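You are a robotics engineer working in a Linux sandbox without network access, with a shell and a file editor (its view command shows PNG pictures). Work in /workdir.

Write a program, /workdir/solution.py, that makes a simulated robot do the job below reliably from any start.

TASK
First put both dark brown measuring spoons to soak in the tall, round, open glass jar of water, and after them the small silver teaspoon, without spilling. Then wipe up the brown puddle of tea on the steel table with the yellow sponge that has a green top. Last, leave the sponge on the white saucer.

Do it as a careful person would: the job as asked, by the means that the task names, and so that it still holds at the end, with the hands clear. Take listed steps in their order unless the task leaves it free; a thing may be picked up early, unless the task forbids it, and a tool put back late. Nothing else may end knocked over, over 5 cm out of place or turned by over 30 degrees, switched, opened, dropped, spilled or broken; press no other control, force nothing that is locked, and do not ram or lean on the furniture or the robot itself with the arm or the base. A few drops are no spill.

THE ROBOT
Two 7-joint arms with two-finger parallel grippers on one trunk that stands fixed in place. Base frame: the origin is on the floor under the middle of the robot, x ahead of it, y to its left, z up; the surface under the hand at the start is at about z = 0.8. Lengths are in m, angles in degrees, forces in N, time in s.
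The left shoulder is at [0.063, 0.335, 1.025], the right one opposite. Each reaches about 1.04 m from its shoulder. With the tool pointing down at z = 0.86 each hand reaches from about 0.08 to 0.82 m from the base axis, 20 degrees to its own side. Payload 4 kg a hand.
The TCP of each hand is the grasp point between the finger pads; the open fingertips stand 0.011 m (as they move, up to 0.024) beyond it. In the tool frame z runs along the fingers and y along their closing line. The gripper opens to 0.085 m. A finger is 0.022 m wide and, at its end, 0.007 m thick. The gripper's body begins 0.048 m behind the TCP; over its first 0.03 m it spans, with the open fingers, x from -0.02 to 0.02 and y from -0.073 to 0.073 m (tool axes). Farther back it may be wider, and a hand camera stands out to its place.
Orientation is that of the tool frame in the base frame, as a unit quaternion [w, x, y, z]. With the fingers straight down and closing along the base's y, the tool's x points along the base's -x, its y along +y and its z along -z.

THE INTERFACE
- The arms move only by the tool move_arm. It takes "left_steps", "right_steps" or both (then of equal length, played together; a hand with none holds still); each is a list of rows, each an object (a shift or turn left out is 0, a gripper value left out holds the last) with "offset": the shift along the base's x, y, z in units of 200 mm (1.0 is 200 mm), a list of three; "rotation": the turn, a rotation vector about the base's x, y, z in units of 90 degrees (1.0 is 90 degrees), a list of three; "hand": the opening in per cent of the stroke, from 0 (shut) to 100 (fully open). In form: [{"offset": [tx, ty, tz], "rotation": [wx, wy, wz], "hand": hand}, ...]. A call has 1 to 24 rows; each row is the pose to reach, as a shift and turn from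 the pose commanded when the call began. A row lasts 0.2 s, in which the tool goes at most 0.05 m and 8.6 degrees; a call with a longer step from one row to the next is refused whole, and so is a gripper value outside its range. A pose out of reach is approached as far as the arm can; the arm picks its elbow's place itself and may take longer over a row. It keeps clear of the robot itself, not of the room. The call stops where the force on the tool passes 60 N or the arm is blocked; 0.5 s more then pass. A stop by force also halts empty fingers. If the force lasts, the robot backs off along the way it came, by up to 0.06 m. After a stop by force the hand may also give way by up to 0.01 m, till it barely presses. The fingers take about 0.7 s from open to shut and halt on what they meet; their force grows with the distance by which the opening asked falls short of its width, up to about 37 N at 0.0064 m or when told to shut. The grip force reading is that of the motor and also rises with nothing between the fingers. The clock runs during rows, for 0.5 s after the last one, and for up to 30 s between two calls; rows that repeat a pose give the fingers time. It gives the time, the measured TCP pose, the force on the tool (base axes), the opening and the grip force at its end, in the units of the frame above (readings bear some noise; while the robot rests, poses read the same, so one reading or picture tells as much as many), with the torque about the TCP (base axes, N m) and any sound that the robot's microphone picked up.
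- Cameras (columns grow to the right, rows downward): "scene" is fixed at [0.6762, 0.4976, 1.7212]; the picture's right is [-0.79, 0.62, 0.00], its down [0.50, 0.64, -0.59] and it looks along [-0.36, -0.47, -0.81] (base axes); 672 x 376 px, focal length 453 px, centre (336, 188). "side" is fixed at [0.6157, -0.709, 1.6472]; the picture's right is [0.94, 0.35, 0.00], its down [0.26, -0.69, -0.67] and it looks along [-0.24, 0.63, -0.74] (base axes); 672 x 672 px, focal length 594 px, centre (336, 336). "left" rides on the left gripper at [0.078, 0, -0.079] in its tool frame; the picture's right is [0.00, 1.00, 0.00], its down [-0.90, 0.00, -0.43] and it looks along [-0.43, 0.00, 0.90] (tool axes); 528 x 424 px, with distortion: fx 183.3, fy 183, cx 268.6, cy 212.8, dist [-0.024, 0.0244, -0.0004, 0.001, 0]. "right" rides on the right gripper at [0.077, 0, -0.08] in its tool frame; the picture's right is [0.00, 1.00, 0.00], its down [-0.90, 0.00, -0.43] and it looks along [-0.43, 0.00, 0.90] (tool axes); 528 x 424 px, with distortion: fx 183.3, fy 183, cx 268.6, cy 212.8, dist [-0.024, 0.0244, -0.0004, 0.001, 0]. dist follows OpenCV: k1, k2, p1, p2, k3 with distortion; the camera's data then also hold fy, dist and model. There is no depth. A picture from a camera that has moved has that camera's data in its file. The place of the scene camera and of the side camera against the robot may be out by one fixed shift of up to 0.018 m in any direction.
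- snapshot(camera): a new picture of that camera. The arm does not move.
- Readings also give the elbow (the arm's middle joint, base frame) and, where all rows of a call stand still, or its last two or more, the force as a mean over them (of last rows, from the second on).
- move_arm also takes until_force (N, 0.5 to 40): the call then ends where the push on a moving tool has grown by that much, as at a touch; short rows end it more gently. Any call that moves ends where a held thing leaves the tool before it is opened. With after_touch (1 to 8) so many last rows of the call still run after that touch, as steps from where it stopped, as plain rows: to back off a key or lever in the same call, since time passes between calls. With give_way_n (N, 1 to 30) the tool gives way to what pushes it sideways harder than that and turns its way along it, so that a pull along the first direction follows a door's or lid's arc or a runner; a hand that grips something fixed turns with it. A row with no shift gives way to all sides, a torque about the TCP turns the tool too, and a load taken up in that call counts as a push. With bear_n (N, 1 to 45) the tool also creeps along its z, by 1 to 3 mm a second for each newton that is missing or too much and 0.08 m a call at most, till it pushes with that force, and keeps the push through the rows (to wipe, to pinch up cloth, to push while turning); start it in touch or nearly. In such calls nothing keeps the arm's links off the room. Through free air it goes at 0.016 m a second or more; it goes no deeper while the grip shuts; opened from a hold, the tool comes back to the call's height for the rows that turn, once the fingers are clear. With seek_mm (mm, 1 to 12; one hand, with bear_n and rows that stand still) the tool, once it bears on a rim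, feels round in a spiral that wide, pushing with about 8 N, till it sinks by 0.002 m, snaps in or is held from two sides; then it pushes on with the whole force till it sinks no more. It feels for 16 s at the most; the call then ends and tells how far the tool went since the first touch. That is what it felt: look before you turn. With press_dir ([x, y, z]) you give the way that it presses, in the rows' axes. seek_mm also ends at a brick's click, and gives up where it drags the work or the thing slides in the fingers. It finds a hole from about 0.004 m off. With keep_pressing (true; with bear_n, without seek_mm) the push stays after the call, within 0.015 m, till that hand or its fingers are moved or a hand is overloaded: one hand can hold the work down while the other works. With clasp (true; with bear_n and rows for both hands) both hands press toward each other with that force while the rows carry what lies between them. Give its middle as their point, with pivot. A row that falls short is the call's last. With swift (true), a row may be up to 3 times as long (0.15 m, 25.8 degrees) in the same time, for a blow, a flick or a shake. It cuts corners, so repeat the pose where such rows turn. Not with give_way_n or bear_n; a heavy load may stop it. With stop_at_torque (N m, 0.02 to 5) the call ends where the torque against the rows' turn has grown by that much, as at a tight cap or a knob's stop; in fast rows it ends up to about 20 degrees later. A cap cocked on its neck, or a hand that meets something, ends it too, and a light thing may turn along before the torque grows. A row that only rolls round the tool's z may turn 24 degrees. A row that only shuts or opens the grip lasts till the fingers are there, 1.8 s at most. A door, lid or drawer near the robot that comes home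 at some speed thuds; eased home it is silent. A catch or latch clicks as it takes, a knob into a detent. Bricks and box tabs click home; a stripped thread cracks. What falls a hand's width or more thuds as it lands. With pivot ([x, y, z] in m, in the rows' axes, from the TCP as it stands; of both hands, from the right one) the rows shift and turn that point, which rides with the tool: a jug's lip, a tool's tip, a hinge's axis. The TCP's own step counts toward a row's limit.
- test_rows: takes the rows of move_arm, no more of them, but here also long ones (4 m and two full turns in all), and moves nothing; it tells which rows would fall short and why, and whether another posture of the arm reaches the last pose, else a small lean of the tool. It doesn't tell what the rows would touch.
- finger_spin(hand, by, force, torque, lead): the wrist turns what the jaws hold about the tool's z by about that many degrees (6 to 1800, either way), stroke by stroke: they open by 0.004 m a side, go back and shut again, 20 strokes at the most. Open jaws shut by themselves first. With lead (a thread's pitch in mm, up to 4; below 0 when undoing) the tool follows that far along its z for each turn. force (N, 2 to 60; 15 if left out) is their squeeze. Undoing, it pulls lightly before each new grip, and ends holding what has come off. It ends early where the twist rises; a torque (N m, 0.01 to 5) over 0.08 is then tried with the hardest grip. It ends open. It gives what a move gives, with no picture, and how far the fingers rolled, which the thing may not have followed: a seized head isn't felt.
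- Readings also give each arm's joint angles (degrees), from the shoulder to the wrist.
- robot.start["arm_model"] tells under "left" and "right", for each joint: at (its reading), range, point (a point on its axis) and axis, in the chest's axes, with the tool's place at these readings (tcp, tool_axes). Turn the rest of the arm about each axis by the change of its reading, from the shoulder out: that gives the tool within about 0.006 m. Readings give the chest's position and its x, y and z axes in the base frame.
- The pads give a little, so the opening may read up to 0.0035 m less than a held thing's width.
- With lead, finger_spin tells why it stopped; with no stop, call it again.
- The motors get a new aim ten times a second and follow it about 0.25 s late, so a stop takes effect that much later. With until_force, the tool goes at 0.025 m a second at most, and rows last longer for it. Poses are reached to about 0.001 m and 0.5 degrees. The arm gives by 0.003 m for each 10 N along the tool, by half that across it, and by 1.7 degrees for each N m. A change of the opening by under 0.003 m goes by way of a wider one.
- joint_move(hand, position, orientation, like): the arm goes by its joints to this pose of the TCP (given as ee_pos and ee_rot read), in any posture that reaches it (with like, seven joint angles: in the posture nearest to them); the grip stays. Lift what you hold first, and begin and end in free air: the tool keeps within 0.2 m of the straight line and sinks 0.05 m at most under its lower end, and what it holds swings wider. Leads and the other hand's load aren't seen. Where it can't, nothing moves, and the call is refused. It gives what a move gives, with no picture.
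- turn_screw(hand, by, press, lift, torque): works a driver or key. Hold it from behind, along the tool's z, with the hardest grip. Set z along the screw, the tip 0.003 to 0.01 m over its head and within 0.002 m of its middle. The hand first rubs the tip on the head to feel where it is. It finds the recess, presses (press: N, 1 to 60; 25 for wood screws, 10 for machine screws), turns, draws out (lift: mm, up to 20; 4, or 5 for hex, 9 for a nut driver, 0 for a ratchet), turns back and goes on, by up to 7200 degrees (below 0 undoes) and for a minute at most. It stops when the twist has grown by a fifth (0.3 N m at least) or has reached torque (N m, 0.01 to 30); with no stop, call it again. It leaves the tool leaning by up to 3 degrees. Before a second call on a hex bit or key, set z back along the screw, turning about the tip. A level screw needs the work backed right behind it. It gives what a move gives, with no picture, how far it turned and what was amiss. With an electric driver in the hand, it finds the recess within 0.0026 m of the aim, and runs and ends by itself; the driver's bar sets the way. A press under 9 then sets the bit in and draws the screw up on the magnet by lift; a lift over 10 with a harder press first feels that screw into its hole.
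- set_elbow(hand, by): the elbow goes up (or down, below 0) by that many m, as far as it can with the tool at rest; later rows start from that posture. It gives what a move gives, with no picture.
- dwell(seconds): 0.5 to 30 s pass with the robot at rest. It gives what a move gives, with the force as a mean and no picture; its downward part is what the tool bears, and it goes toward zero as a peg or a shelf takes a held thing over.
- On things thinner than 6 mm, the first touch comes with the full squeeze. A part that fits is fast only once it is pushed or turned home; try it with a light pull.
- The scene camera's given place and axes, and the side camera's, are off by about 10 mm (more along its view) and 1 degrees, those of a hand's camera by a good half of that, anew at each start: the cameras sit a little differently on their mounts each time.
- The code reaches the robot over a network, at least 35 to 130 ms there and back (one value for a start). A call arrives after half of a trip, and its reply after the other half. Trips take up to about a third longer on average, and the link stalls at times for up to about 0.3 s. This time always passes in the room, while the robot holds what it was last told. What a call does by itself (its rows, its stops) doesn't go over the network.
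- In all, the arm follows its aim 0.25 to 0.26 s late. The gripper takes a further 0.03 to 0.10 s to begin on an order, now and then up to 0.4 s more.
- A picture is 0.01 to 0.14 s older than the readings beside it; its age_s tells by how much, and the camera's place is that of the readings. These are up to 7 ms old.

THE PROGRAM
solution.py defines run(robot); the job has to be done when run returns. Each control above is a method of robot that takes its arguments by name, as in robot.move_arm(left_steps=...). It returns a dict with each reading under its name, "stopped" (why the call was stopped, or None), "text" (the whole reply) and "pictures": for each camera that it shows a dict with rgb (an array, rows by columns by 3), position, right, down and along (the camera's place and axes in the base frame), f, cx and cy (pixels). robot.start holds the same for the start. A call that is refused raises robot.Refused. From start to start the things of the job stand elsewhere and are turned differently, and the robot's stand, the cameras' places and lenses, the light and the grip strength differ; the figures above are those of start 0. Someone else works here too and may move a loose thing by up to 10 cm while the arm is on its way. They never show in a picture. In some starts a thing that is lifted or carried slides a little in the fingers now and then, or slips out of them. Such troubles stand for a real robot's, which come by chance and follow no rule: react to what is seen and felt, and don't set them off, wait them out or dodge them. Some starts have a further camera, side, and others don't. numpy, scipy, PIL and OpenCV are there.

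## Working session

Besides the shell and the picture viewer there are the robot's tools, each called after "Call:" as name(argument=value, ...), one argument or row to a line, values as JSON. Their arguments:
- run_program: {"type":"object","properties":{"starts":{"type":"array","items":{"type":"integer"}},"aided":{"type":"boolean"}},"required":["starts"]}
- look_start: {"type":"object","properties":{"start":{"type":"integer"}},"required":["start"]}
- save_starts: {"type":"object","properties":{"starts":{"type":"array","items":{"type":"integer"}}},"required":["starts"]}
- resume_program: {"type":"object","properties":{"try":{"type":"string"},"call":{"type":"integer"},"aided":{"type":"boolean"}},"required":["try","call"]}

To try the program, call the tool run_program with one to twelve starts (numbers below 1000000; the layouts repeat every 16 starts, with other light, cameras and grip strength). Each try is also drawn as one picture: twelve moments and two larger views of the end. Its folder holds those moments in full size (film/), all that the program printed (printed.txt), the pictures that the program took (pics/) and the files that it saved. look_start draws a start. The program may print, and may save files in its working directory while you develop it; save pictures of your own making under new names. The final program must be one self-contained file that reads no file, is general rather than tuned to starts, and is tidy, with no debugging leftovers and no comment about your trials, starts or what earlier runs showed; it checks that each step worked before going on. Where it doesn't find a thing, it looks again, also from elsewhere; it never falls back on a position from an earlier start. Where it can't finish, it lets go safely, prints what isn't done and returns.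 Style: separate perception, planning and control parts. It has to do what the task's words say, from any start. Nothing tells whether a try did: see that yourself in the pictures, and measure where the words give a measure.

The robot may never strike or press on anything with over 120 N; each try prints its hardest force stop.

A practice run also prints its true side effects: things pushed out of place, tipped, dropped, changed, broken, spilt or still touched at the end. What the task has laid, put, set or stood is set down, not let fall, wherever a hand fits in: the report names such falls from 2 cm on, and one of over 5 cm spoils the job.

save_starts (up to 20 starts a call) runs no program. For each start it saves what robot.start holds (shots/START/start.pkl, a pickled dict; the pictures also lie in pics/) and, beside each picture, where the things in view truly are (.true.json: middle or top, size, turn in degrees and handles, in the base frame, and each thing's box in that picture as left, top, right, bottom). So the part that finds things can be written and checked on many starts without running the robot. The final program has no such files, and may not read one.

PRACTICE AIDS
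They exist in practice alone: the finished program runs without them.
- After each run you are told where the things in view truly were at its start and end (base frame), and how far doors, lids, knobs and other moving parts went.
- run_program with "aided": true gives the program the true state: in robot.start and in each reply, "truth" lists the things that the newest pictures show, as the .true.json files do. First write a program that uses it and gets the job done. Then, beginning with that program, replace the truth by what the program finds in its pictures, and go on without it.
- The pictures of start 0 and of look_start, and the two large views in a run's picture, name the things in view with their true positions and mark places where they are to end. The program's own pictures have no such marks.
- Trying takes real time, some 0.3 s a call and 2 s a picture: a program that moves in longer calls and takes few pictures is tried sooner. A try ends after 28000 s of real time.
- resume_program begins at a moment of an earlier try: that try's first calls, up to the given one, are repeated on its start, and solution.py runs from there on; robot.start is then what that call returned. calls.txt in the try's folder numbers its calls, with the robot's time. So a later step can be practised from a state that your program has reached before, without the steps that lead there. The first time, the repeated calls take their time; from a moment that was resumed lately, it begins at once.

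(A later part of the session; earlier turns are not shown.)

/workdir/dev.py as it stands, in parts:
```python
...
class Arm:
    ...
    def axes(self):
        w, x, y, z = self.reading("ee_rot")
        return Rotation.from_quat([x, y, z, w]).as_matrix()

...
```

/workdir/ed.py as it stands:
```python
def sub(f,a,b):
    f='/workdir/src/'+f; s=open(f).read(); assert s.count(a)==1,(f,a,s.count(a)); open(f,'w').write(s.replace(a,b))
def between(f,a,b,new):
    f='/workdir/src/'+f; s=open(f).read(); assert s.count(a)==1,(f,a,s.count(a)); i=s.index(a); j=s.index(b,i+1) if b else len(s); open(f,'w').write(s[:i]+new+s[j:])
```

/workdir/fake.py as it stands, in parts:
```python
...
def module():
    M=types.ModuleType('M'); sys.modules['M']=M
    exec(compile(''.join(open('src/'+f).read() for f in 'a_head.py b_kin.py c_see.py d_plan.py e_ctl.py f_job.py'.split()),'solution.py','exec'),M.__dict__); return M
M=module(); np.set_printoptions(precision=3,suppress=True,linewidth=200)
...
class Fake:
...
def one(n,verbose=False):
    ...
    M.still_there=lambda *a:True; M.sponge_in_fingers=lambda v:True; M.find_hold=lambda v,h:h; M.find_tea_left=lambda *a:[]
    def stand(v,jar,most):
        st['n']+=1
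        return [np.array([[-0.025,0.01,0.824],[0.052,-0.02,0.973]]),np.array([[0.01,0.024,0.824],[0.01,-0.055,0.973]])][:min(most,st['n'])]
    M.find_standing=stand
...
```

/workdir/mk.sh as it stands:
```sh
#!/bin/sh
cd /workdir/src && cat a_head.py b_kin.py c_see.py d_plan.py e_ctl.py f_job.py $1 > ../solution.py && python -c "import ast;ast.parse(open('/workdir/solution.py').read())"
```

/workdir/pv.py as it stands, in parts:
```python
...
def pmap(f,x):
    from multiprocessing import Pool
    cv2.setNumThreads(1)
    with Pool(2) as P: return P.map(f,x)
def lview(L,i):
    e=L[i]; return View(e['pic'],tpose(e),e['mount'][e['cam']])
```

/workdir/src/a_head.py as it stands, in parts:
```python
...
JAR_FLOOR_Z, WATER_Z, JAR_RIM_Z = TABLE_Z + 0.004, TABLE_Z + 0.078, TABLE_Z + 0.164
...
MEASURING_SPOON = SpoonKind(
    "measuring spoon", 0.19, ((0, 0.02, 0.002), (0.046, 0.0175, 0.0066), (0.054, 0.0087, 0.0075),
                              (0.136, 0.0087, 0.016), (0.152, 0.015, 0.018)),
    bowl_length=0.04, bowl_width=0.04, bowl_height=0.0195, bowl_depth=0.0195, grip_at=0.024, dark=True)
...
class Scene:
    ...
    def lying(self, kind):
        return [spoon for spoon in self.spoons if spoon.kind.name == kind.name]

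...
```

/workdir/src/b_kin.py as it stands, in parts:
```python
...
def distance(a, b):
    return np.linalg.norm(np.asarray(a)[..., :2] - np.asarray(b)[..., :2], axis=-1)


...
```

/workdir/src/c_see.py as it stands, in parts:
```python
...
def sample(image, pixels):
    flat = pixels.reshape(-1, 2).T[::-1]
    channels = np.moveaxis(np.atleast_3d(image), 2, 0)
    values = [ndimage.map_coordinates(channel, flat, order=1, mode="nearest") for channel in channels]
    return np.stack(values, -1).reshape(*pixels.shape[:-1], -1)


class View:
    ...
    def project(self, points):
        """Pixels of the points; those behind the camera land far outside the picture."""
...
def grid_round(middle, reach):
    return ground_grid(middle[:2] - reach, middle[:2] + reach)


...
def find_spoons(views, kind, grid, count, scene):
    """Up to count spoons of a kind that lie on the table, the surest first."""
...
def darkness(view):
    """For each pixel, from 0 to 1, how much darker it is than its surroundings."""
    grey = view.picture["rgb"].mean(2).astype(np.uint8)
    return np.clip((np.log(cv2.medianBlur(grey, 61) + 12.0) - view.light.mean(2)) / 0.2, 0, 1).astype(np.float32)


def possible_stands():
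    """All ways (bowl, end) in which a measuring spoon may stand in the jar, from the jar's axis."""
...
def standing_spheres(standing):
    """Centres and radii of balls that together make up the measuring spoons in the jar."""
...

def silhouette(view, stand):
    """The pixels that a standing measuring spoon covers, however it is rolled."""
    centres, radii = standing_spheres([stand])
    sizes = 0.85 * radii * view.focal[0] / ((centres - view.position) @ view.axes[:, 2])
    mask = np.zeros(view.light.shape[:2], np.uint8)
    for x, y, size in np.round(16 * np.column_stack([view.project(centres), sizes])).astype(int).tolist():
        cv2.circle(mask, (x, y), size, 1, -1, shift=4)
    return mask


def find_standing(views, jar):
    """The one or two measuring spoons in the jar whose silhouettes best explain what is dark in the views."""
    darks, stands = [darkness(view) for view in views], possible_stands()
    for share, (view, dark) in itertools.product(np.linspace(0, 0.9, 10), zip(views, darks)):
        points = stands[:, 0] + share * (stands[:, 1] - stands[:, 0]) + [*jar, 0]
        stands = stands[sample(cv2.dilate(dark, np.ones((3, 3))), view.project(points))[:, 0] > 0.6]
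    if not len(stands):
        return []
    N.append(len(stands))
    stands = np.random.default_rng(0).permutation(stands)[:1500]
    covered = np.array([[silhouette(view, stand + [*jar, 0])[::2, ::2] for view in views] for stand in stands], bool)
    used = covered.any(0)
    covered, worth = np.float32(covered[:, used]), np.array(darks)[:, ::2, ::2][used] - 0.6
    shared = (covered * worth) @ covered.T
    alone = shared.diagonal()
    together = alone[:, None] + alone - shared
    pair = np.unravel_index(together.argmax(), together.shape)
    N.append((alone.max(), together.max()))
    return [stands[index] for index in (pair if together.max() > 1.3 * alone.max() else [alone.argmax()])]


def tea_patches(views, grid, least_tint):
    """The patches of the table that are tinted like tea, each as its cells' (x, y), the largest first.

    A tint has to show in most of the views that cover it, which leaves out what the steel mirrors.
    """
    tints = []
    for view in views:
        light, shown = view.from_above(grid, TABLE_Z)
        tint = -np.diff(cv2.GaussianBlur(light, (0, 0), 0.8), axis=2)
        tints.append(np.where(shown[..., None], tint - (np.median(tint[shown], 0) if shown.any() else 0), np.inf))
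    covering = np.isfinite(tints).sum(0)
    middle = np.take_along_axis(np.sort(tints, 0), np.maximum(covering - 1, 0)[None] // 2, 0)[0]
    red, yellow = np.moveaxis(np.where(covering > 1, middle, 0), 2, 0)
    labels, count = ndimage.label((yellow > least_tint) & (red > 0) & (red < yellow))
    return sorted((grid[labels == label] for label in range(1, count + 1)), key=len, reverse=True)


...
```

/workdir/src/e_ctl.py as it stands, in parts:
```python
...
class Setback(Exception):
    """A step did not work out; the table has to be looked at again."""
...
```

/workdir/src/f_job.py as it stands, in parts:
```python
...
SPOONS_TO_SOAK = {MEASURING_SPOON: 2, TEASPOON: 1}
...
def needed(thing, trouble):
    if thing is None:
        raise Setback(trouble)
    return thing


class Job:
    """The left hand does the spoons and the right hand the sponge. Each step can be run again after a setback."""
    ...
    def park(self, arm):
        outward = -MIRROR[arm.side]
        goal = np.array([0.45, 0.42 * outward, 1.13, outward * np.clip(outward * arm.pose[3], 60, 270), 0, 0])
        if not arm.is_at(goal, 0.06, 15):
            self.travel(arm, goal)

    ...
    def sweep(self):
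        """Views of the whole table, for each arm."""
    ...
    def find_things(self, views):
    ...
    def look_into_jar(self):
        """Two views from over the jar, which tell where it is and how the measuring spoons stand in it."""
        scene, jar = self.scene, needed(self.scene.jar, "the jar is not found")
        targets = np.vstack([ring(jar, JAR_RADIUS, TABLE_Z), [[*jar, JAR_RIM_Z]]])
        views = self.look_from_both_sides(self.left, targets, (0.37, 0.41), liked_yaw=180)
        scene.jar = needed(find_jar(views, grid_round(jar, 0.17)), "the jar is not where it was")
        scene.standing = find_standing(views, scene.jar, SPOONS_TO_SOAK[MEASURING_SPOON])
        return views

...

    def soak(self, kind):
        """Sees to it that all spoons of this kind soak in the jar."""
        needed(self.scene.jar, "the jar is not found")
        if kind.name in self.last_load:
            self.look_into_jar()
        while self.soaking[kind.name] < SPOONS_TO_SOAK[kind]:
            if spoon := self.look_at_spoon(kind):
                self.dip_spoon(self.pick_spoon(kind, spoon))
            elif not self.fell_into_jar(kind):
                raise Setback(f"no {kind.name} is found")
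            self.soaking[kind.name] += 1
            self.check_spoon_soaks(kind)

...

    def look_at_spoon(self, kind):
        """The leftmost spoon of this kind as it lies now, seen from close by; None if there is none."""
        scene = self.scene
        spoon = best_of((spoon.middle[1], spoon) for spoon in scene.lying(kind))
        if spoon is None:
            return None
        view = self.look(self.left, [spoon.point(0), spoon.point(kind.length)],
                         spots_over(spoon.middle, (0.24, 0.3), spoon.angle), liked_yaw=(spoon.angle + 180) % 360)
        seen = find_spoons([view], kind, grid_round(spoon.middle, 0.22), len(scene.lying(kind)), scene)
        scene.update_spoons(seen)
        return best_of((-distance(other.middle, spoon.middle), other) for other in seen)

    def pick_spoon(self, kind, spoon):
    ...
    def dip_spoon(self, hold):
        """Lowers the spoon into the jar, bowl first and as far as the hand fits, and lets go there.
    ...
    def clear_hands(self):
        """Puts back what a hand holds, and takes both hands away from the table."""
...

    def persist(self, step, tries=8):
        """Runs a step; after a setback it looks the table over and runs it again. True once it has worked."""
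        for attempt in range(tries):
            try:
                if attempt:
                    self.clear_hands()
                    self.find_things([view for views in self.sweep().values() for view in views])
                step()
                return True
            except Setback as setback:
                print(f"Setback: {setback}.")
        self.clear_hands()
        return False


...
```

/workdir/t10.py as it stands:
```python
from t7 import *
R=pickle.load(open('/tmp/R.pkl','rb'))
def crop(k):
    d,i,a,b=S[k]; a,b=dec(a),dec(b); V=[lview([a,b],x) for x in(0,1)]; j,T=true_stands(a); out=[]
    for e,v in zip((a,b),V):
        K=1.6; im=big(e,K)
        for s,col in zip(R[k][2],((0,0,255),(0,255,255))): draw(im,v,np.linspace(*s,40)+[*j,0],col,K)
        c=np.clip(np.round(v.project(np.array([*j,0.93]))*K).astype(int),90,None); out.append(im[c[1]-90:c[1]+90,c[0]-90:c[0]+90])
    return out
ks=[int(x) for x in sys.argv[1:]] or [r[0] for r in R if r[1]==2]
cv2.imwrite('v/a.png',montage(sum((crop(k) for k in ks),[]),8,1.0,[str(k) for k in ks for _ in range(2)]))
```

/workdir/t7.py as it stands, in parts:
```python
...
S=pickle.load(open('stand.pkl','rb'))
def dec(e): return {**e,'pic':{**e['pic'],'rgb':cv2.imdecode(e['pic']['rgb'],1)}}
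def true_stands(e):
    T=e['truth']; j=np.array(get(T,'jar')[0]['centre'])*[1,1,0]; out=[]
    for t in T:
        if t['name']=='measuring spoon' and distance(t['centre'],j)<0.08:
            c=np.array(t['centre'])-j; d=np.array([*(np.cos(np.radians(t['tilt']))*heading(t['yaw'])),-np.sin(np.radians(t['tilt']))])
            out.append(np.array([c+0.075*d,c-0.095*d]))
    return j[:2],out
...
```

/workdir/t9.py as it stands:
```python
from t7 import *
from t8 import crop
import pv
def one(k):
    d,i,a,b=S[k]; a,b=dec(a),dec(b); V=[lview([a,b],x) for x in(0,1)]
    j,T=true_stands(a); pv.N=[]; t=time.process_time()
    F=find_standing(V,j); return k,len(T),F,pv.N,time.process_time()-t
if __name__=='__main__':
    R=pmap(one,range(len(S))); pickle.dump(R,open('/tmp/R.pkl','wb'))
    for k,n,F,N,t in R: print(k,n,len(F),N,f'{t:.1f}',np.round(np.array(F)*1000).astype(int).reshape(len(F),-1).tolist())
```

View /workdir/v/a.png

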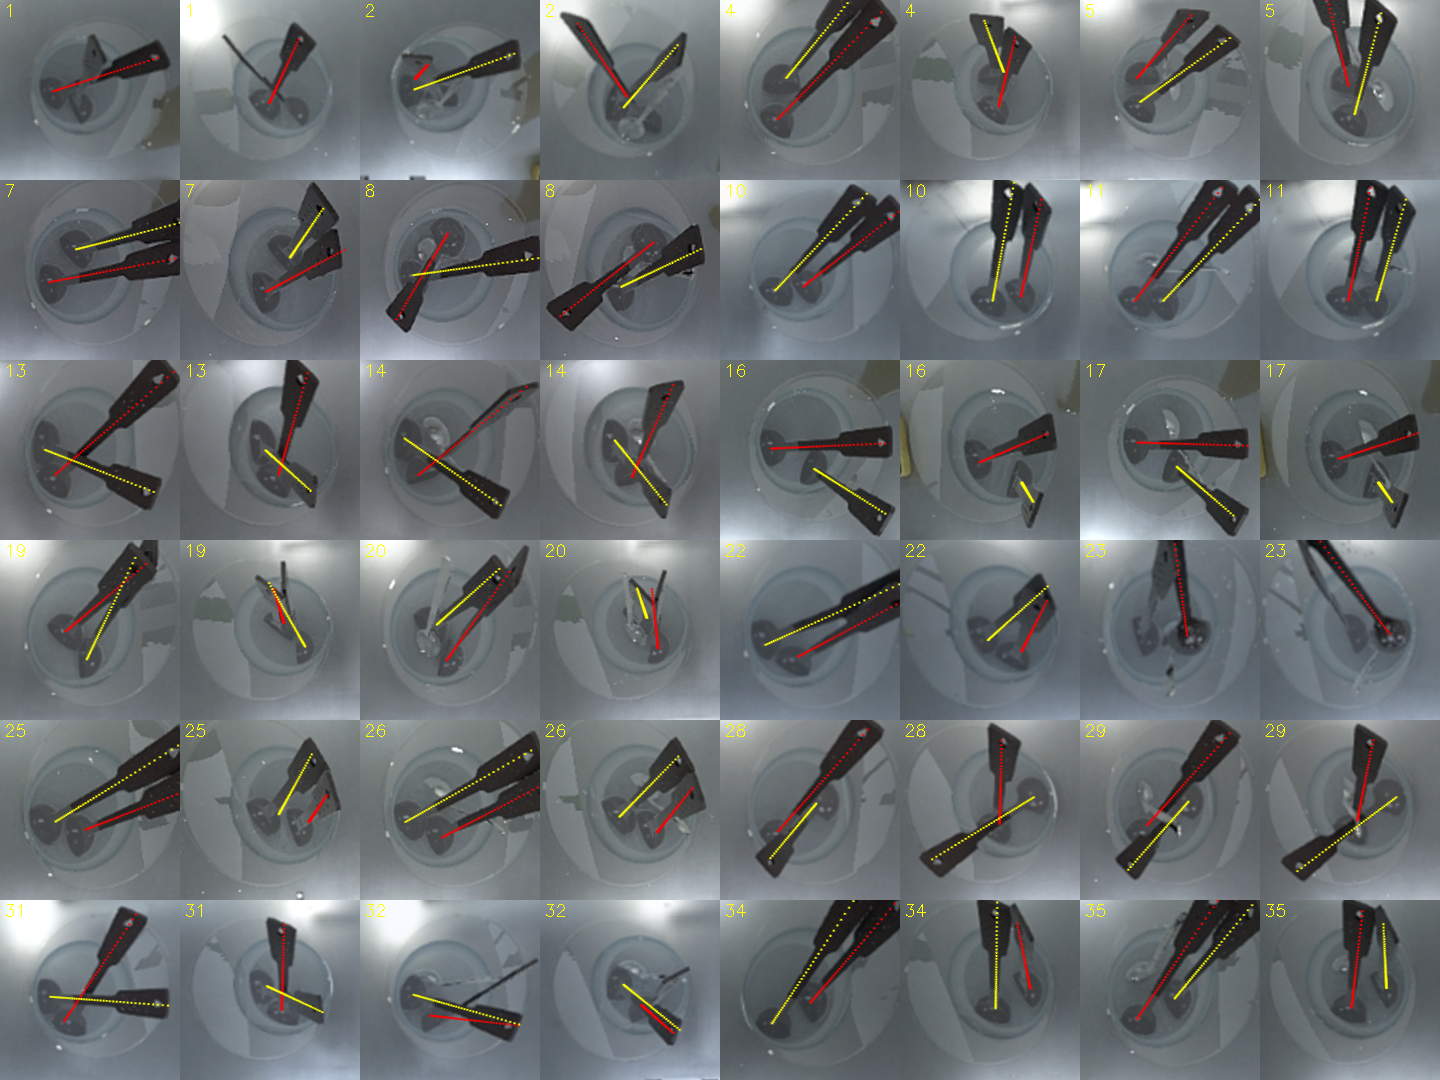

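```bash
cd /workdir && cat > t11.py <<'EOF'
from t7 import *
def sil(view,stand,w):
    centres, radii = standing_spheres([stand])
    sizes = w * radii * view.focal[0] / ((centres - view.position) @ view.axes[:, 2])
    mask = np.zeros(view.light.shape[:2], np.uint8)
    for x, y, size in np.round(16 * np.column_stack([view.project(centres), sizes])).astype(int).tolist():
        cv2.circle(mask, (x, y), size, 1, -1, shift=4)
    return mask
PAR=[(w,o,dil) for w in(0.7,1.0) for o in(0.3,0.45) for dil in(1,3)]
def one(k):
    d,i,a,b=S[k]; a,b=dec(a),dec(b); views=[lview([a,b],x) for x in(0,1)]
    jar,T=true_stands(a)
    darks, stands = [darkness(view) for view in views], possible_stands()
    for share, (view, dark) in itertools.product(np.linspace(0, 0.9, 10), zip(views, darks)):
        points = stands[:, 0] + share * (stands[:, 1] - stands[:, 0]) + [*jar, 0]
        stands = stands[sample(cv2.dilate(dark, np.ones((3, 3))), view.project(points))[:, 0] > 0.6]
    stands = np.random.default_rng(0).permutation(stands)[:1500]; res={}
    apart=np.linalg.norm(stands[:,None,0]-stands[:,0],axis=2)>0.022
    for w in (0.7,1.0):
        covered = np.array([[sil(view, stand + [*jar, 0],w)[::2, ::2] for view in views] for stand in stands], bool)
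        used = covered.any(0); covered=np.float32(covered[:, used])
        for p in PAR:
            if p[0]!=w: continue
            worth=np.array([cv2.dilate(x,np.ones((p[2],p[2]))) for x in darks])[:, ::2, ::2][used] - np.float32(p[1])
            shared = (covered * worth) @ covered.T; alone = shared.diagonal()
            together = (alone[:, None] + alone - shared)*apart
            pair = np.unravel_index(together.argmax(), together.shape)
            res[p]=(together.max()-alone.max(),together.max()/alone.max(),[stands[x] for x in pair],[stands[alone.argmax()]])
    return k,len(T),res
if __name__=='__main__':
    R=pmap(one,range(len(S))); pickle.dump(R,open('/tmp/R2.pkl','wb'))
    for p in PAR:
        for c in(0,1): print(p,c,'single max',np.sort([r[2][p][c] for r in R if r[1]==1])[-3:],'pair min',np.sort([r[2][p][c] for r in R if r[1]==2])[:4])
EOF
time OMP_NUM_THREADS=1 OPENBLAS_NUM_THREADS=1 python t11.py
```

```text
(0.7, 0.3, 1) 0 single max [131.026 139.872 144.406] pair min [ 96.823 106.953 120.335 131.052]
(0.7, 0.3, 1) 1 single max [1.432 1.456 1.476] pair min [1.431 1.49  1.512 1.523]
(0.7, 0.3, 3) 0 single max [183.445 186.698 210.566] pair min [143.063 162.885 165.78  173.253]
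(0.7, 0.3, 3) 1 single max [1.563 1.563 1.597] pair min [1.515 1.584 1.598 1.611]
(0.7, 0.45, 1) 0 single max [83.206 85.481 92.885] pair min [65.622 72.746 79.27  94.995]
(0.7, 0.45, 1) 1 single max [1.383 1.386 1.423] pair min [1.399 1.443 1.445 1.455]
(0.7, 0.45, 3) 0 single max [134.867 135.595 150.159] pair min [110.622 117.739 118.38  119.182]
(0.7, 0.45, 3) 1 single max [1.534 1.541 1.575] pair min [1.544 1.545 1.571 1.578]
(1.0, 0.3, 1) 0 single max [15.248 20.865 28.943] pair min [ 94.449 114.988 125.464 131.33 ]
(1.0, 0.3, 1) 1 single max [1.045 1.05  1.059] pair min [1.2   1.321 1.374 1.384]
(1.0, 0.3, 3) 0 single max [108.185 122.391 145.344] pair min [165.748 169.208 199.23  199.365]
(1.0, 0.3, 3) 1 single max [1.232 1.27  1.277] pair min [1.278 1.409 1.439 1.532]
(1.0, 0.45, 1) 0 single max [-20.639 -19.363 -15.813] pair min [51.866 63.064 63.539 90.707]
(1.0, 0.45, 1) 1 single max [0.931 0.932 0.95 ] pair min [1.149 1.252 1.255 1.274]
(1.0, 0.45, 3) 0 single max [48.917 60.685 69.592] pair min [116.408 122.131 122.377 131.632]
(1.0, 0.45, 3) 1 single max [1.144 1.166 1.177] pair min [1.237 1.409 1.414 1.458]
real	2m47.919s
user	4m12.042s
sys	0m45.986s
```

```bash
cd /workdir && python - <<'EOF'
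from ed import *
between('c_see.py','def silhouette(','def tea_patches','''def silhouette(view, stand):
    """The pixels that a standing measuring spoon covers, at half the picture's size."""
    centres, radii = standing_spheres([stand])
    sizes = radii * view.focal[0] / ((centres - view.position) @ view.axes[:, 2])
    mask = np.zeros(view.light.shape[:2], np.uint8)
    for x, y, size in np.round(16 * np.column_stack([view.project(centres), sizes])).astype(int).tolist():
        cv2.circle(mask, (x, y), size, 1, -1, shift=4)
    return mask[::2, ::2] > 0


def find_standing(views, jar):
    """The one or two measuring spoons in the jar whose silhouettes best explain what is dark in the views."""
    darks, stands, axis = [darkness(view) for view in views], possible_stands(), np.append(jar, 0)
    for share, (view, dark) in itertools.product(np.linspace(0, 0.9, 10), zip(views, darks)):
        points = axis + stands[:, 0] + share * (stands[:, 1] - stands[:, 0])
        stands = stands[sample(cv2.dilate(dark, np.ones((3, 3))), view.project(points))[:, 0] > 0.6]
    if not len(stands):
        return []
    stands = np.random.default_rng(0).permutation(stands)[:1500]
    covered = np.array([[silhouette(view, axis + stand) for view in views] for stand in stands])
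    used = covered.any(0)
    covered, worth = np.float32(covered[:, used]), np.array(darks)[:, ::2, ::2][used] - 0.4
    shared = (covered * worth) @ covered.T
    alone = shared.diagonal()
    together = (alone[:, None] + alone - shared) * (np.linalg.norm(stands[:, None, 0] - stands[:, 0], axis=2) > 0.022)
    if together.max() > 1.08 * alone.max() > 0:
        return [stands[index] for index in np.unravel_index(together.argmax(), together.shape)]
    return [stands[alone.argmax()]] if alone.max() > 50 else []


''')
sub('f_job.py','find_standing(views, scene.jar, SPOONS_TO_SOAK[MEASURING_SPOON])','find_standing(views, scene.jar)')
s=open('fake.py').read().replace("def stand(v,jar,most):","def stand(v,jar):").replace("[:min(most,st['n'])]","[:st['n']]"); open('fake.py','w').write(s)
EOF
OMP_NUM_THREADS=1 OPENBLAS_NUM_THREADS=1 python t9.py | cut -c1-140 | awk '{print $1,$2,$3,$5}' | tr '\n' ';'; python t10.py
```

```text
0 1 1 3.5;1 2 2 5.1;2 2 2 4.3;3 1 1 3.1;4 2 2 4.6;5 2 2 5.3;6 1 1 3.2;7 2 2 3.7;8 2 2 4.0;9 1 1 1.9;10 2 2 3.6;11 2 2 4.5;12 1 1 2.2;13 2 2 4.0;14 2 2 3.9;15 1 1 3.4;16 2 2 3.7;17 2 2 4.1;18 1 1 2.8;19 2 2 4.3;20 2 2 3.3;21 1 1 3.5;22 2 2 4.6;23 2 2 3.3;24 1 1 2.9;25 2 2 3.8;26 2 2 4.6;27 1 1 2.3;28 2 2 3.8;29 2 2 3.2;30 1 1 2.8;31 2 2 4.5;32 2 2 3.8;33 1 1 2.9;34 2 2 5.2;35 2 2 4.3;
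```

View /workdir/v/a.png

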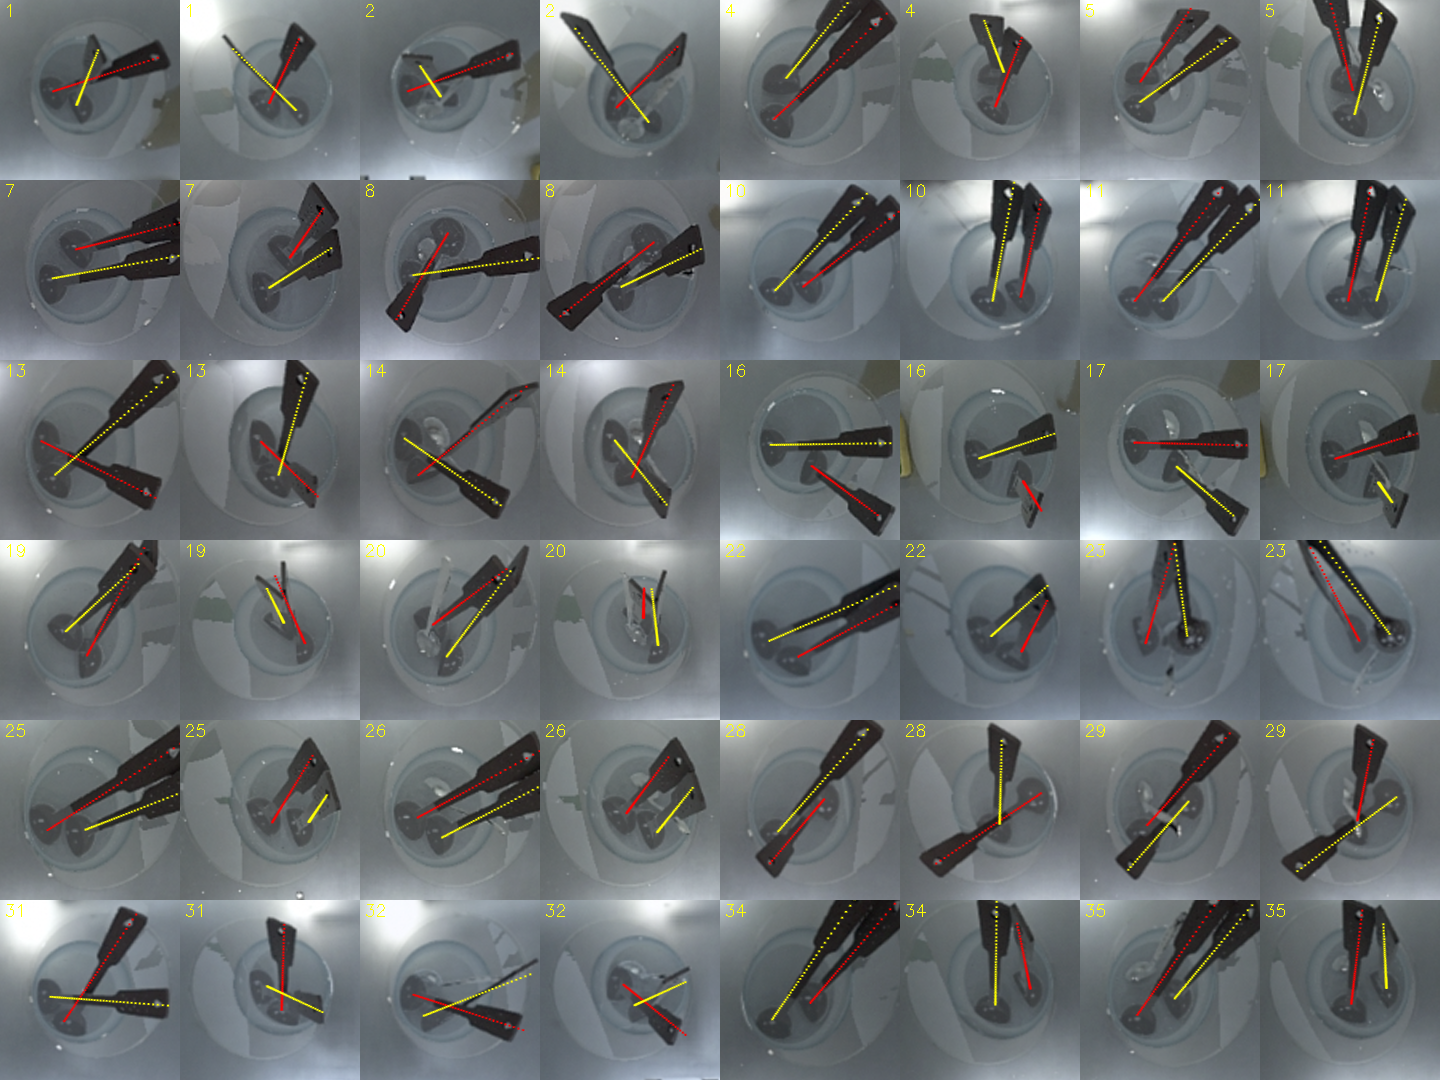

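```bash
cd /workdir && python - <<'EOF'
from ed import *
sub('c_see.py','''    covered = np.array([[silhouette(view, axis + stand) for view in views] for stand in stands])
    used = covered.any(0)
    covered, worth = np.float32(covered[:, used]), np.array(darks)[:, ::2, ::2][used] - 0.4
''','''    pixels = [np.flatnonzero([silhouette(view, axis + stand) for view in views]) for stand in stands]
    used = np.unique(np.concatenate(pixels))
    covered = np.float32([np.isin(used, own) for own in pixels])
    worth = np.array(darks)[:, ::2, ::2].ravel()[used] - 0.4
''')
between('f_job.py','    def soak(self, kind):','    def look_at_spoon','''    def soak_spoons(self):
        """Sees to it that all spoons soak in the jar, one kind after the other."""
        needed(self.scene.jar, "the jar is not found")
        if self.last_load:
            self.look_into_jar()
        for kind, count in SPOONS_TO_SOAK.items():
            while self.soaking[kind.name] < count:
                if spoon := self.look_at_spoon(kind):
                    self.dip_spoon(self.pick_spoon(kind, spoon))
                elif not self.fell_into_jar(kind):
                    raise Setback(f"no {kind.name} is found")
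                self.soaking[kind.name] += 1
                self.check_spoons_soak()

    def fell_into_jar(self, kind):
        """For a spoon that is not found on the table. Silver hardly shows in the jar, so its last place has to tell."""
        if kind.name not in self.last_load:
            return False
        if kind.dark:
            return len(self.scene.standing) > self.soaking[kind.name]
        pose = self.last_load[kind.name].last_pose
        return distance(pose, self.scene.jar) < 0.1 and pose[2] > JAR_RIM_Z - 0.03

    def check_spoons_soak(self):
        """Each spoon that was put in has to be seen in the jar, or else nowhere round it."""
        scene = self.scene
        self.park(self.right)
        views = self.look_into_jar()
        for kind in SPOONS_TO_SOAK:
            if self.soaking[kind.name] > (len(scene.standing) if kind.dark else 0):
                known = scene.lying(kind)
                seen = find_spoons(views, kind, grid_round(scene.jar, 0.24), len(known) + 1, scene)
                if any(all(distance(spoon.middle, other.middle) > 0.02 for other in known) for spoon in seen):
                    self.soaking[kind.name] -= 1
                    raise Setback(f"a {kind.name} did not stay in the jar")

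''')
between('f_job.py','    def persist(',None,'''    def persist(self, step, tries):
        """Runs a step; after a setback it looks the table over and runs it again. True once it has worked."""
        for attempt in range(tries):
            try:
                if attempt:
                    self.clear_hands()
                    self.find_things([view for views in self.sweep().values() for view in views])
                step()
                return True
            except Setback as setback:
                print(f"Setback: {setback}.")
        self.clear_hands()
        return False


def run(robot):
    job = Job(robot)
    steps = (("find the things", job.get_bearings, 2),
             ("put all the spoons to soak", job.soak_spoons, 14),
             ("wipe up the tea", job.wipe_up, 7),
             ("leave the sponge on the saucer", job.leave_sponge_on_saucer, 7))
    not_done = [name for name, step, tries in steps if not job.persist(step, tries)]
    job.clear_hands()
    print("Not done: " + "; ".join(not_done) + "." if not_done else "The job is done.")
''')
EOF
OMP_NUM_THREADS=1 OPENBLAS_NUM_THREADS=1 python t9.py | cut -c1-140 | awk '{print $1,$2,$3,$5}' | tr '\n' ';'; python fake.py 0 5 | grep -v -E "^  (dip|wind)"; ./mk.sh x_spy.py
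```

```text
0 1 1 4.0;1 2 2 4.8;2 2 2 4.6;3 1 1 3.6;4 2 2 6.9;5 2 2 5.6;6 1 1 3.1;7 2 2 5.3;8 2 2 5.8;9 1 1 3.0;10 2 2 5.0;11 2 2 5.5;12 1 1 3.5;13 2 2 5.2;14 2 2 5.5;15 1 1 3.0;16 2 2 3.1;17 2 2 4.3;18 1 1 3.8;19 2 2 4.6;20 2 2 5.0;21 1 1 4.6;22 2 2 5.6;23 2 2 5.2;24 1 1 4.3;25 2 2 5.1;26 2 2 5.3;27 1 1 3.3;28 2 2 5.2;29 2 2 5.1;30 1 1 3.8;31 2 2 5.5;32 2 2 5.9;33 1 1 3.9;34 2 2 5.1;35 2 2 5.9;== 0 t 228 cpu 5
  The job is done.
== 5 t 236 cpu 5
  The job is done.
```

Call:
run_program(
  starts=[10,12,13,14,15,16,17,18,19,20,21,23],
  aided=true,
)

```text
start 10: the program ran to its end; ended at 405 s after 174 calls; force stops 0; side effects: none; picture: runs/014_start10/film.png
truly, at the start (base frame, m): measuring spoon middle [0.423, 0.199, 0.803], turned 0.0 degrees; glass storage jar middle [0.581, 0.08, 0.882], turned 170.0 degrees; measuring spoon middle [0.42, 0.128, 0.803], turned 0.0 degrees; teaspoon middle [0.434, 0.432, 0.807], turned 96.0 degrees; sponge middle [0.365, 0.003, 0.816]; saucer middle [0.526, -0.405, 0.81], turned -67.0 degrees
truly, at the end (base frame, m): measuring spoon middle [0.579, 0.082, 0.894], turned 59.0 degrees; glass storage jar middle [0.581, 0.08, 0.882], turned 170.0 degrees; measuring spoon middle [0.588, 0.081, 0.895], turned -77.0 degrees; teaspoon middle [0.586, 0.069, 0.866], turned -176.0 degrees; sponge middle [0.527, -0.406, 0.827]; saucer middle [0.526, -0.405, 0.81], turned -67.0 degrees; soaking tub middle [0.457, 0.705, 0.847], turned -89.0 degrees; rock sugar tub middle [0.7, -0.56, 0.835], turned -87.0 degrees
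truly, parts that move: front handle of the herb box turns from 0 (shut) to 95 (open) degrees: 0 at the start, 0 to 0 on the way, 0 at the end; front handle of the second large storage box turns from 0 (shut) to 95 (open) degrees: 0 at the start, 0 to 0 on the way, 0 at the end; front handle of the first large storage box turns from 0 (shut) to 95 (open) degrees: 0 at the start, 0 to 0 on the way, 0 at the end
Setback: the left arm did not arrive: what it held slipped out.
The job is done.
t 404.5

start 12: the program ran to its end; ended at 323 s after 145 calls; force stops 0; side effects: none; picture: runs/014_start12/film.png
truly, at the start (base frame, m): measuring spoon middle [0.423, 0.199, 0.803], turned 0.0 degrees; glass storage jar middle [0.628, 0.034, 0.882], turned 119.0 degrees; measuring spoon middle [0.42, 0.128, 0.803], turned 0.0 degrees; teaspoon middle [0.469, 0.539, 0.807], turned 176.0 degrees; sponge middle [0.46, -0.012, 0.816]; saucer middle [0.523, -0.381, 0.81], turned -146.0 degrees
truly, at the end (base frame, m): measuring spoon middle [0.634, 0.018, 0.892], turned 141.0 degrees; glass storage jar middle [0.628, 0.034, 0.882], turned 119.0 degrees; measuring spoon middle [0.626, 0.038, 0.895], turned 34.0 degrees; teaspoon middle [0.625, 0.015, 0.869], turned 149.0 degrees; sponge middle [0.524, -0.38, 0.827]; saucer middle [0.523, -0.381, 0.81], turned -146.0 degrees; soaking tub middle [0.457, 0.705, 0.847], turned -89.0 degrees; rock sugar tub middle [0.7, -0.56, 0.835], turned -87.0 degrees
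truly, parts that move: front handle of the herb box turns from 0 (shut) to 95 (open) degrees: 0 at the start, 0 to 0 on the way, 0 at the end
The job is done.
t 323.0

start 13: the program ran to its end; ended at 360 s after 155 calls; force stops 0; side effects: none; picture: runs/014_start13/film.png
truly, at the start (base frame, m): measuring spoon middle [0.473, 0.149, 0.803], turned 0.0 degrees; glass storage jar middle [0.731, 0.252, 0.882], turned -31.0 degrees; measuring spoon middle [0.47, 0.078, 0.803], turned 0.0 degrees; teaspoon middle [0.445, 0.451, 0.807], turned 23.0 degrees; sponge middle [0.628, -0.05, 0.816]; saucer middle [0.566, -0.416, 0.81], turned 67.0 degrees
truly, at the end (base frame, m): measuring spoon middle [0.739, 0.246, 0.886], turned 135.0 degrees; glass storage jar middle [0.731, 0.252, 0.882], turned -31.0 degrees; measuring spoon middle [0.73, 0.219, 0.895], turned 137.0 degrees; teaspoon middle [0.753, 0.239, 0.871], turned 84.0 degrees; sponge middle [0.575, -0.413, 0.827]; saucer middle [0.566, -0.416, 0.81], turned 67.0 degrees; soaking tub middle [0.507, 0.655, 0.847], turned -89.0 degrees
truly, parts that move: front handle of the herb box turns from 0 (shut) to 95 (open) degrees: 0 at the start, 0 to 0 on the way, 0 at the end; front handle of the second large storage box turns from 0 (shut) to 95 (open) degrees: 0 at the start, 0 to 0 on the way, 0 at the end; front handle of the first large storage box turns from 0 (shut) to 95 (open) degrees: 0 at the start, 0 to 0 on the way, 0 at the end
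The job is done.
t 359.6

start 14: the program ran to its end; ended at 445 s after 203 calls; force stops 0; side effects: none; picture: runs/014_start14/film.png
truly, at the start (base frame, m): measuring spoon middle [0.423, 0.199, 0.803], turned 0.0 degrees; glass storage jar middle [0.729, 0.08, 0.882], turned -165.0 degrees; measuring spoon middle [0.42, 0.128, 0.803], turned 0.0 degrees; teaspoon middle [0.403, 0.536, 0.807], turned -3.0 degrees; sponge middle [0.346, -0.058, 0.816]; saucer middle [0.438, -0.348, 0.81], turned -26.0 degrees
truly, at the end (base frame, m): measuring spoon middle [0.73, 0.07, 0.886], turned 108.0 degrees; glass storage jar middle [0.729, 0.08, 0.882], turned -165.0 degrees; measuring spoon middle [0.752, 0.071, 0.896], turned 66.0 degrees; teaspoon middle [0.74, 0.067, 0.867], turned -161.0 degrees; sponge middle [0.437, -0.348, 0.827]; saucer middle [0.438, -0.348, 0.81], turned -26.0 degrees; soaking tub middle [0.457, 0.705, 0.847], turned -89.0 degrees; rock sugar tub middle [0.7, -0.56, 0.835], turned -87.0 degrees
truly, parts that move: front handle of the herb box turns from 0 (shut) to 95 (open) degrees: 0 at the start, 0 to 0 on the way, 0 at the end; front handle of the second large storage box turns from 0 (shut) to 95 (open) degrees: 0 at the start, 0 to 0 on the way, 0 at the end; front handle of the first large storage box turns from 0 (shut) to 95 (open) degrees: 0 at the start, 0 to 0 on the way, 0 at the end
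Setback: the sponge does not sit well in the fingers.
Setback: the sponge does not sit well in the fingers.
The job is done.
t 444.6

start 15: the program ran to its end; ended at 331 s after 139 calls; force stops 0; side effects: none; picture: runs/014_start15/film.png
truly, at the start (base frame, m): measuring spoon middle [0.422, 0.199, 0.803], turned 0.0 degrees; glass storage jar middle [0.727, -0.009, 0.882], turned 5.0 degrees; measuring spoon middle [0.419, 0.128, 0.803], turned 0.0 degrees; teaspoon middle [0.36, 0.411, 0.807], turned -151.0 degrees; sponge middle [0.34, -0.252, 0.816]; saucer middle [0.643, -0.326, 0.81], turned 133.0 degrees
truly, at the end (base frame, m): measuring spoon middle [0.73, -0.018, 0.886], turned 120.0 degrees; glass storage jar middle [0.727, -0.009, 0.882], turned 5.0 degrees; measuring spoon middle [0.719, -0.011, 0.887], turned 40.0 degrees; teaspoon middle [0.717, -0.011, 0.865], turned -9.0 degrees; sponge middle [0.645, -0.33, 0.827]; saucer middle [0.643, -0.326, 0.81], turned 133.0 degrees; soaking tub middle [0.457, 0.705, 0.847], turned -89.0 degrees; rock sugar tub middle [0.7, -0.56, 0.835], turned -87.0 degrees
truly, parts that move: front handle of the herb box turns from 0 (shut) to 95 (open) degrees: 0 at the start, 0 to 0 on the way, 0 at the end
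The job is done.
t 330.7

start 16: the program ran to its end; ended at 315 s after 132 calls; force stops 0; side effects: none; picture: runs/014_start16/film.png
truly, at the start (base frame, m): measuring spoon middle [0.373, 0.199, 0.803], turned 0.0 degrees; glass storage jar middle [0.686, 0.18, 0.882], turned -151.0 degrees; measuring spoon middle [0.37, 0.128, 0.803], turned 0.0 degrees; teaspoon middle [0.321, 0.294, 0.807], turned 62.0 degrees; sponge middle [0.298, -0.138, 0.816]; saucer middle [0.382, -0.373, 0.81], turned -66.0 degrees
truly, at the end (base frame, m): measuring spoon middle [0.69, 0.168, 0.886], turned 141.0 degrees; glass storage jar middle [0.686, 0.18, 0.882], turned -151.0 degrees; measuring spoon middle [0.676, 0.171, 0.89], turned 47.0 degrees; teaspoon middle [0.698, 0.183, 0.861], turned 101.0 degrees; sponge middle [0.382, -0.374, 0.827]; saucer middle [0.382, -0.373, 0.81], turned -66.0 degrees; rock sugar tub middle [0.65, -0.56, 0.835], turned -87.0 degrees; soaking tub middle [0.407, 0.705, 0.847], turned -89.0 degrees; front handle of the first large storage box middle [0.826, 0.645, 1.04], turned to 0.0 degrees (shut 0.0, open 95.0)
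truly, parts that move: front handle of the herb box turns from 0 (shut) to 95 (open) degrees: 0 at the start, 0 to 0 on the way, 0 at the end; front handle of the first large storage box turns from 0 (shut) to 95 (open) degrees: 0 at the start, 0 to 0 on the way, 0 at the end
The job is done.
t 315.1

start 17: the program ran to its end; ended at 319 s after 136 calls; force stops 0; side effects: none; picture: runs/014_start17/film.png
truly, at the start (base frame, m): measuring spoon middle [0.372, 0.199, 0.803], turned 0.0 degrees; glass storage jar middle [0.502, -0.013, 0.882], turned 173.0 degrees; measuring spoon middle [0.369, 0.128, 0.803], turned 0.0 degrees; teaspoon middle [0.392, 0.393, 0.807], turned 130.0 degrees; sponge middle [0.513, 0.152, 0.816]; saucer middle [0.438, -0.464, 0.81], turned -74.0 degrees
truly, at the end (base frame, m): measuring spoon middle [0.502, -0.022, 0.886], turned 92.0 degrees; glass storage jar middle [0.502, -0.013, 0.882], turned 173.0 degrees; measuring spoon middle [0.494, -0.015, 0.895], turned -75.0 degrees; teaspoon middle [0.498, -0.025, 0.867], turned 30.0 degrees; sponge middle [0.437, -0.462, 0.827]; saucer middle [0.438, -0.464, 0.81], turned -74.0 degrees; rock sugar tub middle [0.65, -0.56, 0.835], turned -87.0 degrees; soaking tub middle [0.407, 0.705, 0.847], turned -89.0 degrees; front handle of the second large storage box middle [0.825, 0.645, 1.095], turned to 0.0 degrees (shut 0.0, open 95.0); front handle of the first large storage box middle [0.825, 0.645, 1.04], turned to 0.0 degrees (shut 0.0, open 95.0)
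truly, parts that move: front handle of the herb box turns from 0 (shut) to 95 (open) degrees: 0 at the start, 0 to 0 on the way, 0 at the end; front handle of the second large storage box turns from 0 (shut) to 95 (open) degrees: 0 at the start, 0 to 0 on the way, 0 at the end; front handle of the first large storage box turns from 0 (shut) to 95 (open) degrees: 0 at the start, 0 to 0 on the way, 0 at the end; kettle switch turns from 0 (shut) to 14 (open) degrees: 0 at the start, 0 to 0 on the way, 0 at the end; kettle lid turns from 0 (shut) to 82 (open) degrees: -0 at the start, -0 to -0 on the way, -0 at the end
The job is done.
t 318.9

start 18: the program ran to its end; ended at 412 s after 178 calls; force stops 0; side effects: none; picture: runs/014_start18/film.png
truly, at the start (base frame, m): measuring spoon middle [0.423, 0.199, 0.803], turned 0.0 degrees; glass storage jar middle [0.726, 0.331, 0.882], turned -95.0 degrees; measuring spoon middle [0.42, 0.128, 0.803], turned 0.0 degrees; teaspoon middle [0.416, 0.455, 0.807], turned -89.0 degrees; sponge middle [0.348, -0.073, 0.816]; saucer middle [0.375, -0.381, 0.81], turned -90.0 degrees
truly, at the end (base frame, m): measuring spoon middle [0.752, 0.333, 0.892], turned 122.0 degrees; glass storage jar middle [0.726, 0.331, 0.882], turned -95.0 degrees; measuring spoon middle [0.73, 0.325, 0.891], turned 148.0 degrees; teaspoon middle [0.703, 0.328, 0.864], turned -73.0 degrees; sponge middle [0.381, -0.382, 0.827]; saucer middle [0.375, -0.381, 0.81], turned -90.0 degrees; soaking tub middle [0.457, 0.705, 0.847], turned -89.0 degrees; rock sugar tub middle [0.7, -0.56, 0.835], turned -87.0 degrees
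truly, parts that move: front handle of the herb box turns from 0 (shut) to 95 (open) degrees: 0 at the start, 0 to 0 on the way, 0 at the end; front handle of the second large storage box turns from 0 (shut) to 95 (open) degrees: 0 at the start, 0 to 0 on the way, 0 at the end
Setback: the teaspoon is not where it was.
The job is done.
t 412.4

start 19: the program ran to its end; ended at 331 s after 140 calls; force stops 0; side effects: none; picture: runs/014_start19/film.png
truly, at the start (base frame, m): measuring spoon middle [0.423, 0.149, 0.803], turned 0.0 degrees; glass storage jar middle [0.695, 0.229, 0.882], turned 52.0 degrees; measuring spoon middle [0.42, 0.078, 0.803], turned 0.0 degrees; teaspoon middle [0.461, 0.465, 0.807], turned -108.0 degrees; sponge middle [0.466, -0.032, 0.816]; saucer middle [0.444, -0.228, 0.81], turned 109.0 degrees
truly, at the end (base frame, m): measuring spoon middle [0.705, 0.221, 0.886], turned 113.0 degrees; glass storage jar middle [0.695, 0.229, 0.882], turned 52.0 degrees; measuring spoon middle [0.7, 0.214, 0.893], turned 162.0 degrees; teaspoon middle [0.691, 0.242, 0.862], turned -164.0 degrees; sponge middle [0.444, -0.227, 0.827]; saucer middle [0.444, -0.228, 0.81], turned 109.0 degrees; soaking tub middle [0.457, 0.655, 0.847], turned -89.0 degrees; rock sugar tub middle [0.7, -0.61, 0.835], turned -87.0 degrees
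truly, parts that move: front handle of the herb box turns from 0 (shut) to 95 (open) degrees: 0 at the start, 0 to 0 on the way, 0 at the end; front handle of the second large storage box turns from 0 (shut) to 95 (open) degrees: 0 at the start, 0 to 0 on the way, 0 at the end; front handle of the first large storage box turns from 0 (shut) to 95 (open) degrees: 0 at the start, 0 to 0 on the way, 0 at the end
The job is done.
t 330.8

start 20: the program ran to its end; ended at 413 s after 180 calls; force stops 0; side effects: none; picture: runs/014_start20/film.png
truly, at the start (base frame, m): measuring spoon middle [0.473, 0.249, 0.803], turned 0.0 degrees; glass storage jar middle [0.6, 0.05, 0.882], turned 64.0 degrees; measuring spoon middle [0.47, 0.178, 0.803], turned 0.0 degrees; teaspoon middle [0.423, 0.37, 0.807], turned -13.0 degrees; sponge middle [0.393, 0.058, 0.816]; saucer middle [0.456, -0.202, 0.81], turned 23.0 degrees
truly, at the end (base frame, m): measuring spoon middle [0.604, 0.041, 0.886], turned 99.0 degrees; glass storage jar middle [0.6, 0.05, 0.882], turned 64.0 degrees; measuring spoon middle [0.598, 0.043, 0.89], turned 146.0 degrees; teaspoon middle [0.601, 0.037, 0.867], turned 32.0 degrees; sponge middle [0.457, -0.201, 0.827]; saucer middle [0.456, -0.202, 0.81], turned 23.0 degrees; rock sugar tub middle [0.75, -0.51, 0.835], turned -87.0 degrees; soaking tub middle [0.507, 0.755, 0.847], turned -89.0 degrees
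truly, parts that move: front handle of the herb box turns from 0 (shut) to 95 (open) degrees: 0 at the start, 0 to 0 on the way, 0 at the end
Setback: the jar is not where it was.
Setback: the jar is not where it was.
The job is done.
t 412.9

start 21: the program ran to its end; ended at 338 s after 140 calls; force stops 0; side effects: none; picture: runs/014_start21/film.png
truly, at the start (base frame, m): measuring spoon middle [0.423, 0.149, 0.803], turned 0.0 degrees; glass storage jar middle [0.539, 0.283, 0.882], turned -155.0 degrees; measuring spoon middle [0.42, 0.078, 0.803], turned 0.0 degrees; teaspoon middle [0.376, 0.276, 0.807], turned -172.0 degrees; sponge middle [0.417, -0.056, 0.816]; saucer middle [0.418, -0.415, 0.81], turned 133.0 degrees
truly, at the end (base frame, m): measuring spoon middle [0.544, 0.274, 0.886], turned 100.0 degrees; glass storage jar middle [0.539, 0.283, 0.882], turned -155.0 degrees; measuring spoon middle [0.548, 0.295, 0.888], turned -173.0 degrees; teaspoon middle [0.524, 0.281, 0.862], turned -84.0 degrees; sponge middle [0.417, -0.415, 0.827]; saucer middle [0.418, -0.415, 0.81], turned 133.0 degrees; soaking tub middle [0.457, 0.655, 0.847], turned -89.0 degrees
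truly, parts that move: front handle of the herb box turns from 0 (shut) to 95 (open) degrees: 0 at the start, 0 to 0 on the way, 0 at the end
The job is done.
t 337.5

start 23: the program ran to its end; ended at 319 s after 136 calls; force stops 0; side effects: none; picture: runs/014_start23/film.png
truly, at the start (base frame, m): measuring spoon middle [0.473, 0.149, 0.803], turned 0.0 degrees; glass storage jar middle [0.805, 0.2, 0.882], turned 140.0 degrees; measuring spoon middle [0.47, 0.078, 0.803], turned 0.0 degrees; teaspoon middle [0.458, 0.314, 0.807], turned 134.0 degrees; sponge middle [0.432, -0.153, 0.816]; saucer middle [0.521, -0.435, 0.81], turned -1.0 degrees
truly, at the end (base frame, m): measuring spoon middle [0.814, 0.195, 0.886], turned 135.0 degrees; glass storage jar middle [0.805, 0.2, 0.882], turned 140.0 degrees; measuring spoon middle [0.805, 0.184, 0.892], turned 159.0 degrees; teaspoon middle [0.817, 0.185, 0.868], turned 54.0 degrees; sponge middle [0.519, -0.434, 0.827]; saucer middle [0.521, -0.435, 0.81], turned -1.0 degrees; soaking tub middle [0.507, 0.655, 0.847], turned -89.0 degrees
truly, parts that move: front handle of the herb box turns from 0 (shut) to 95 (open) degrees: 0 at the start, 0 to 0 on the way, 0 at the end; front handle of the second large storage box turns from 0 (shut) to 95 (open) degrees: 0 at the start, 0 to 0 on the way, 0 at the end; front handle of the first large storage box turns from 0 (shut) to 95 (open) degrees: 0 at the start, 0 to 0 on the way, 0 at the end
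The job is done.
t 318.9
```

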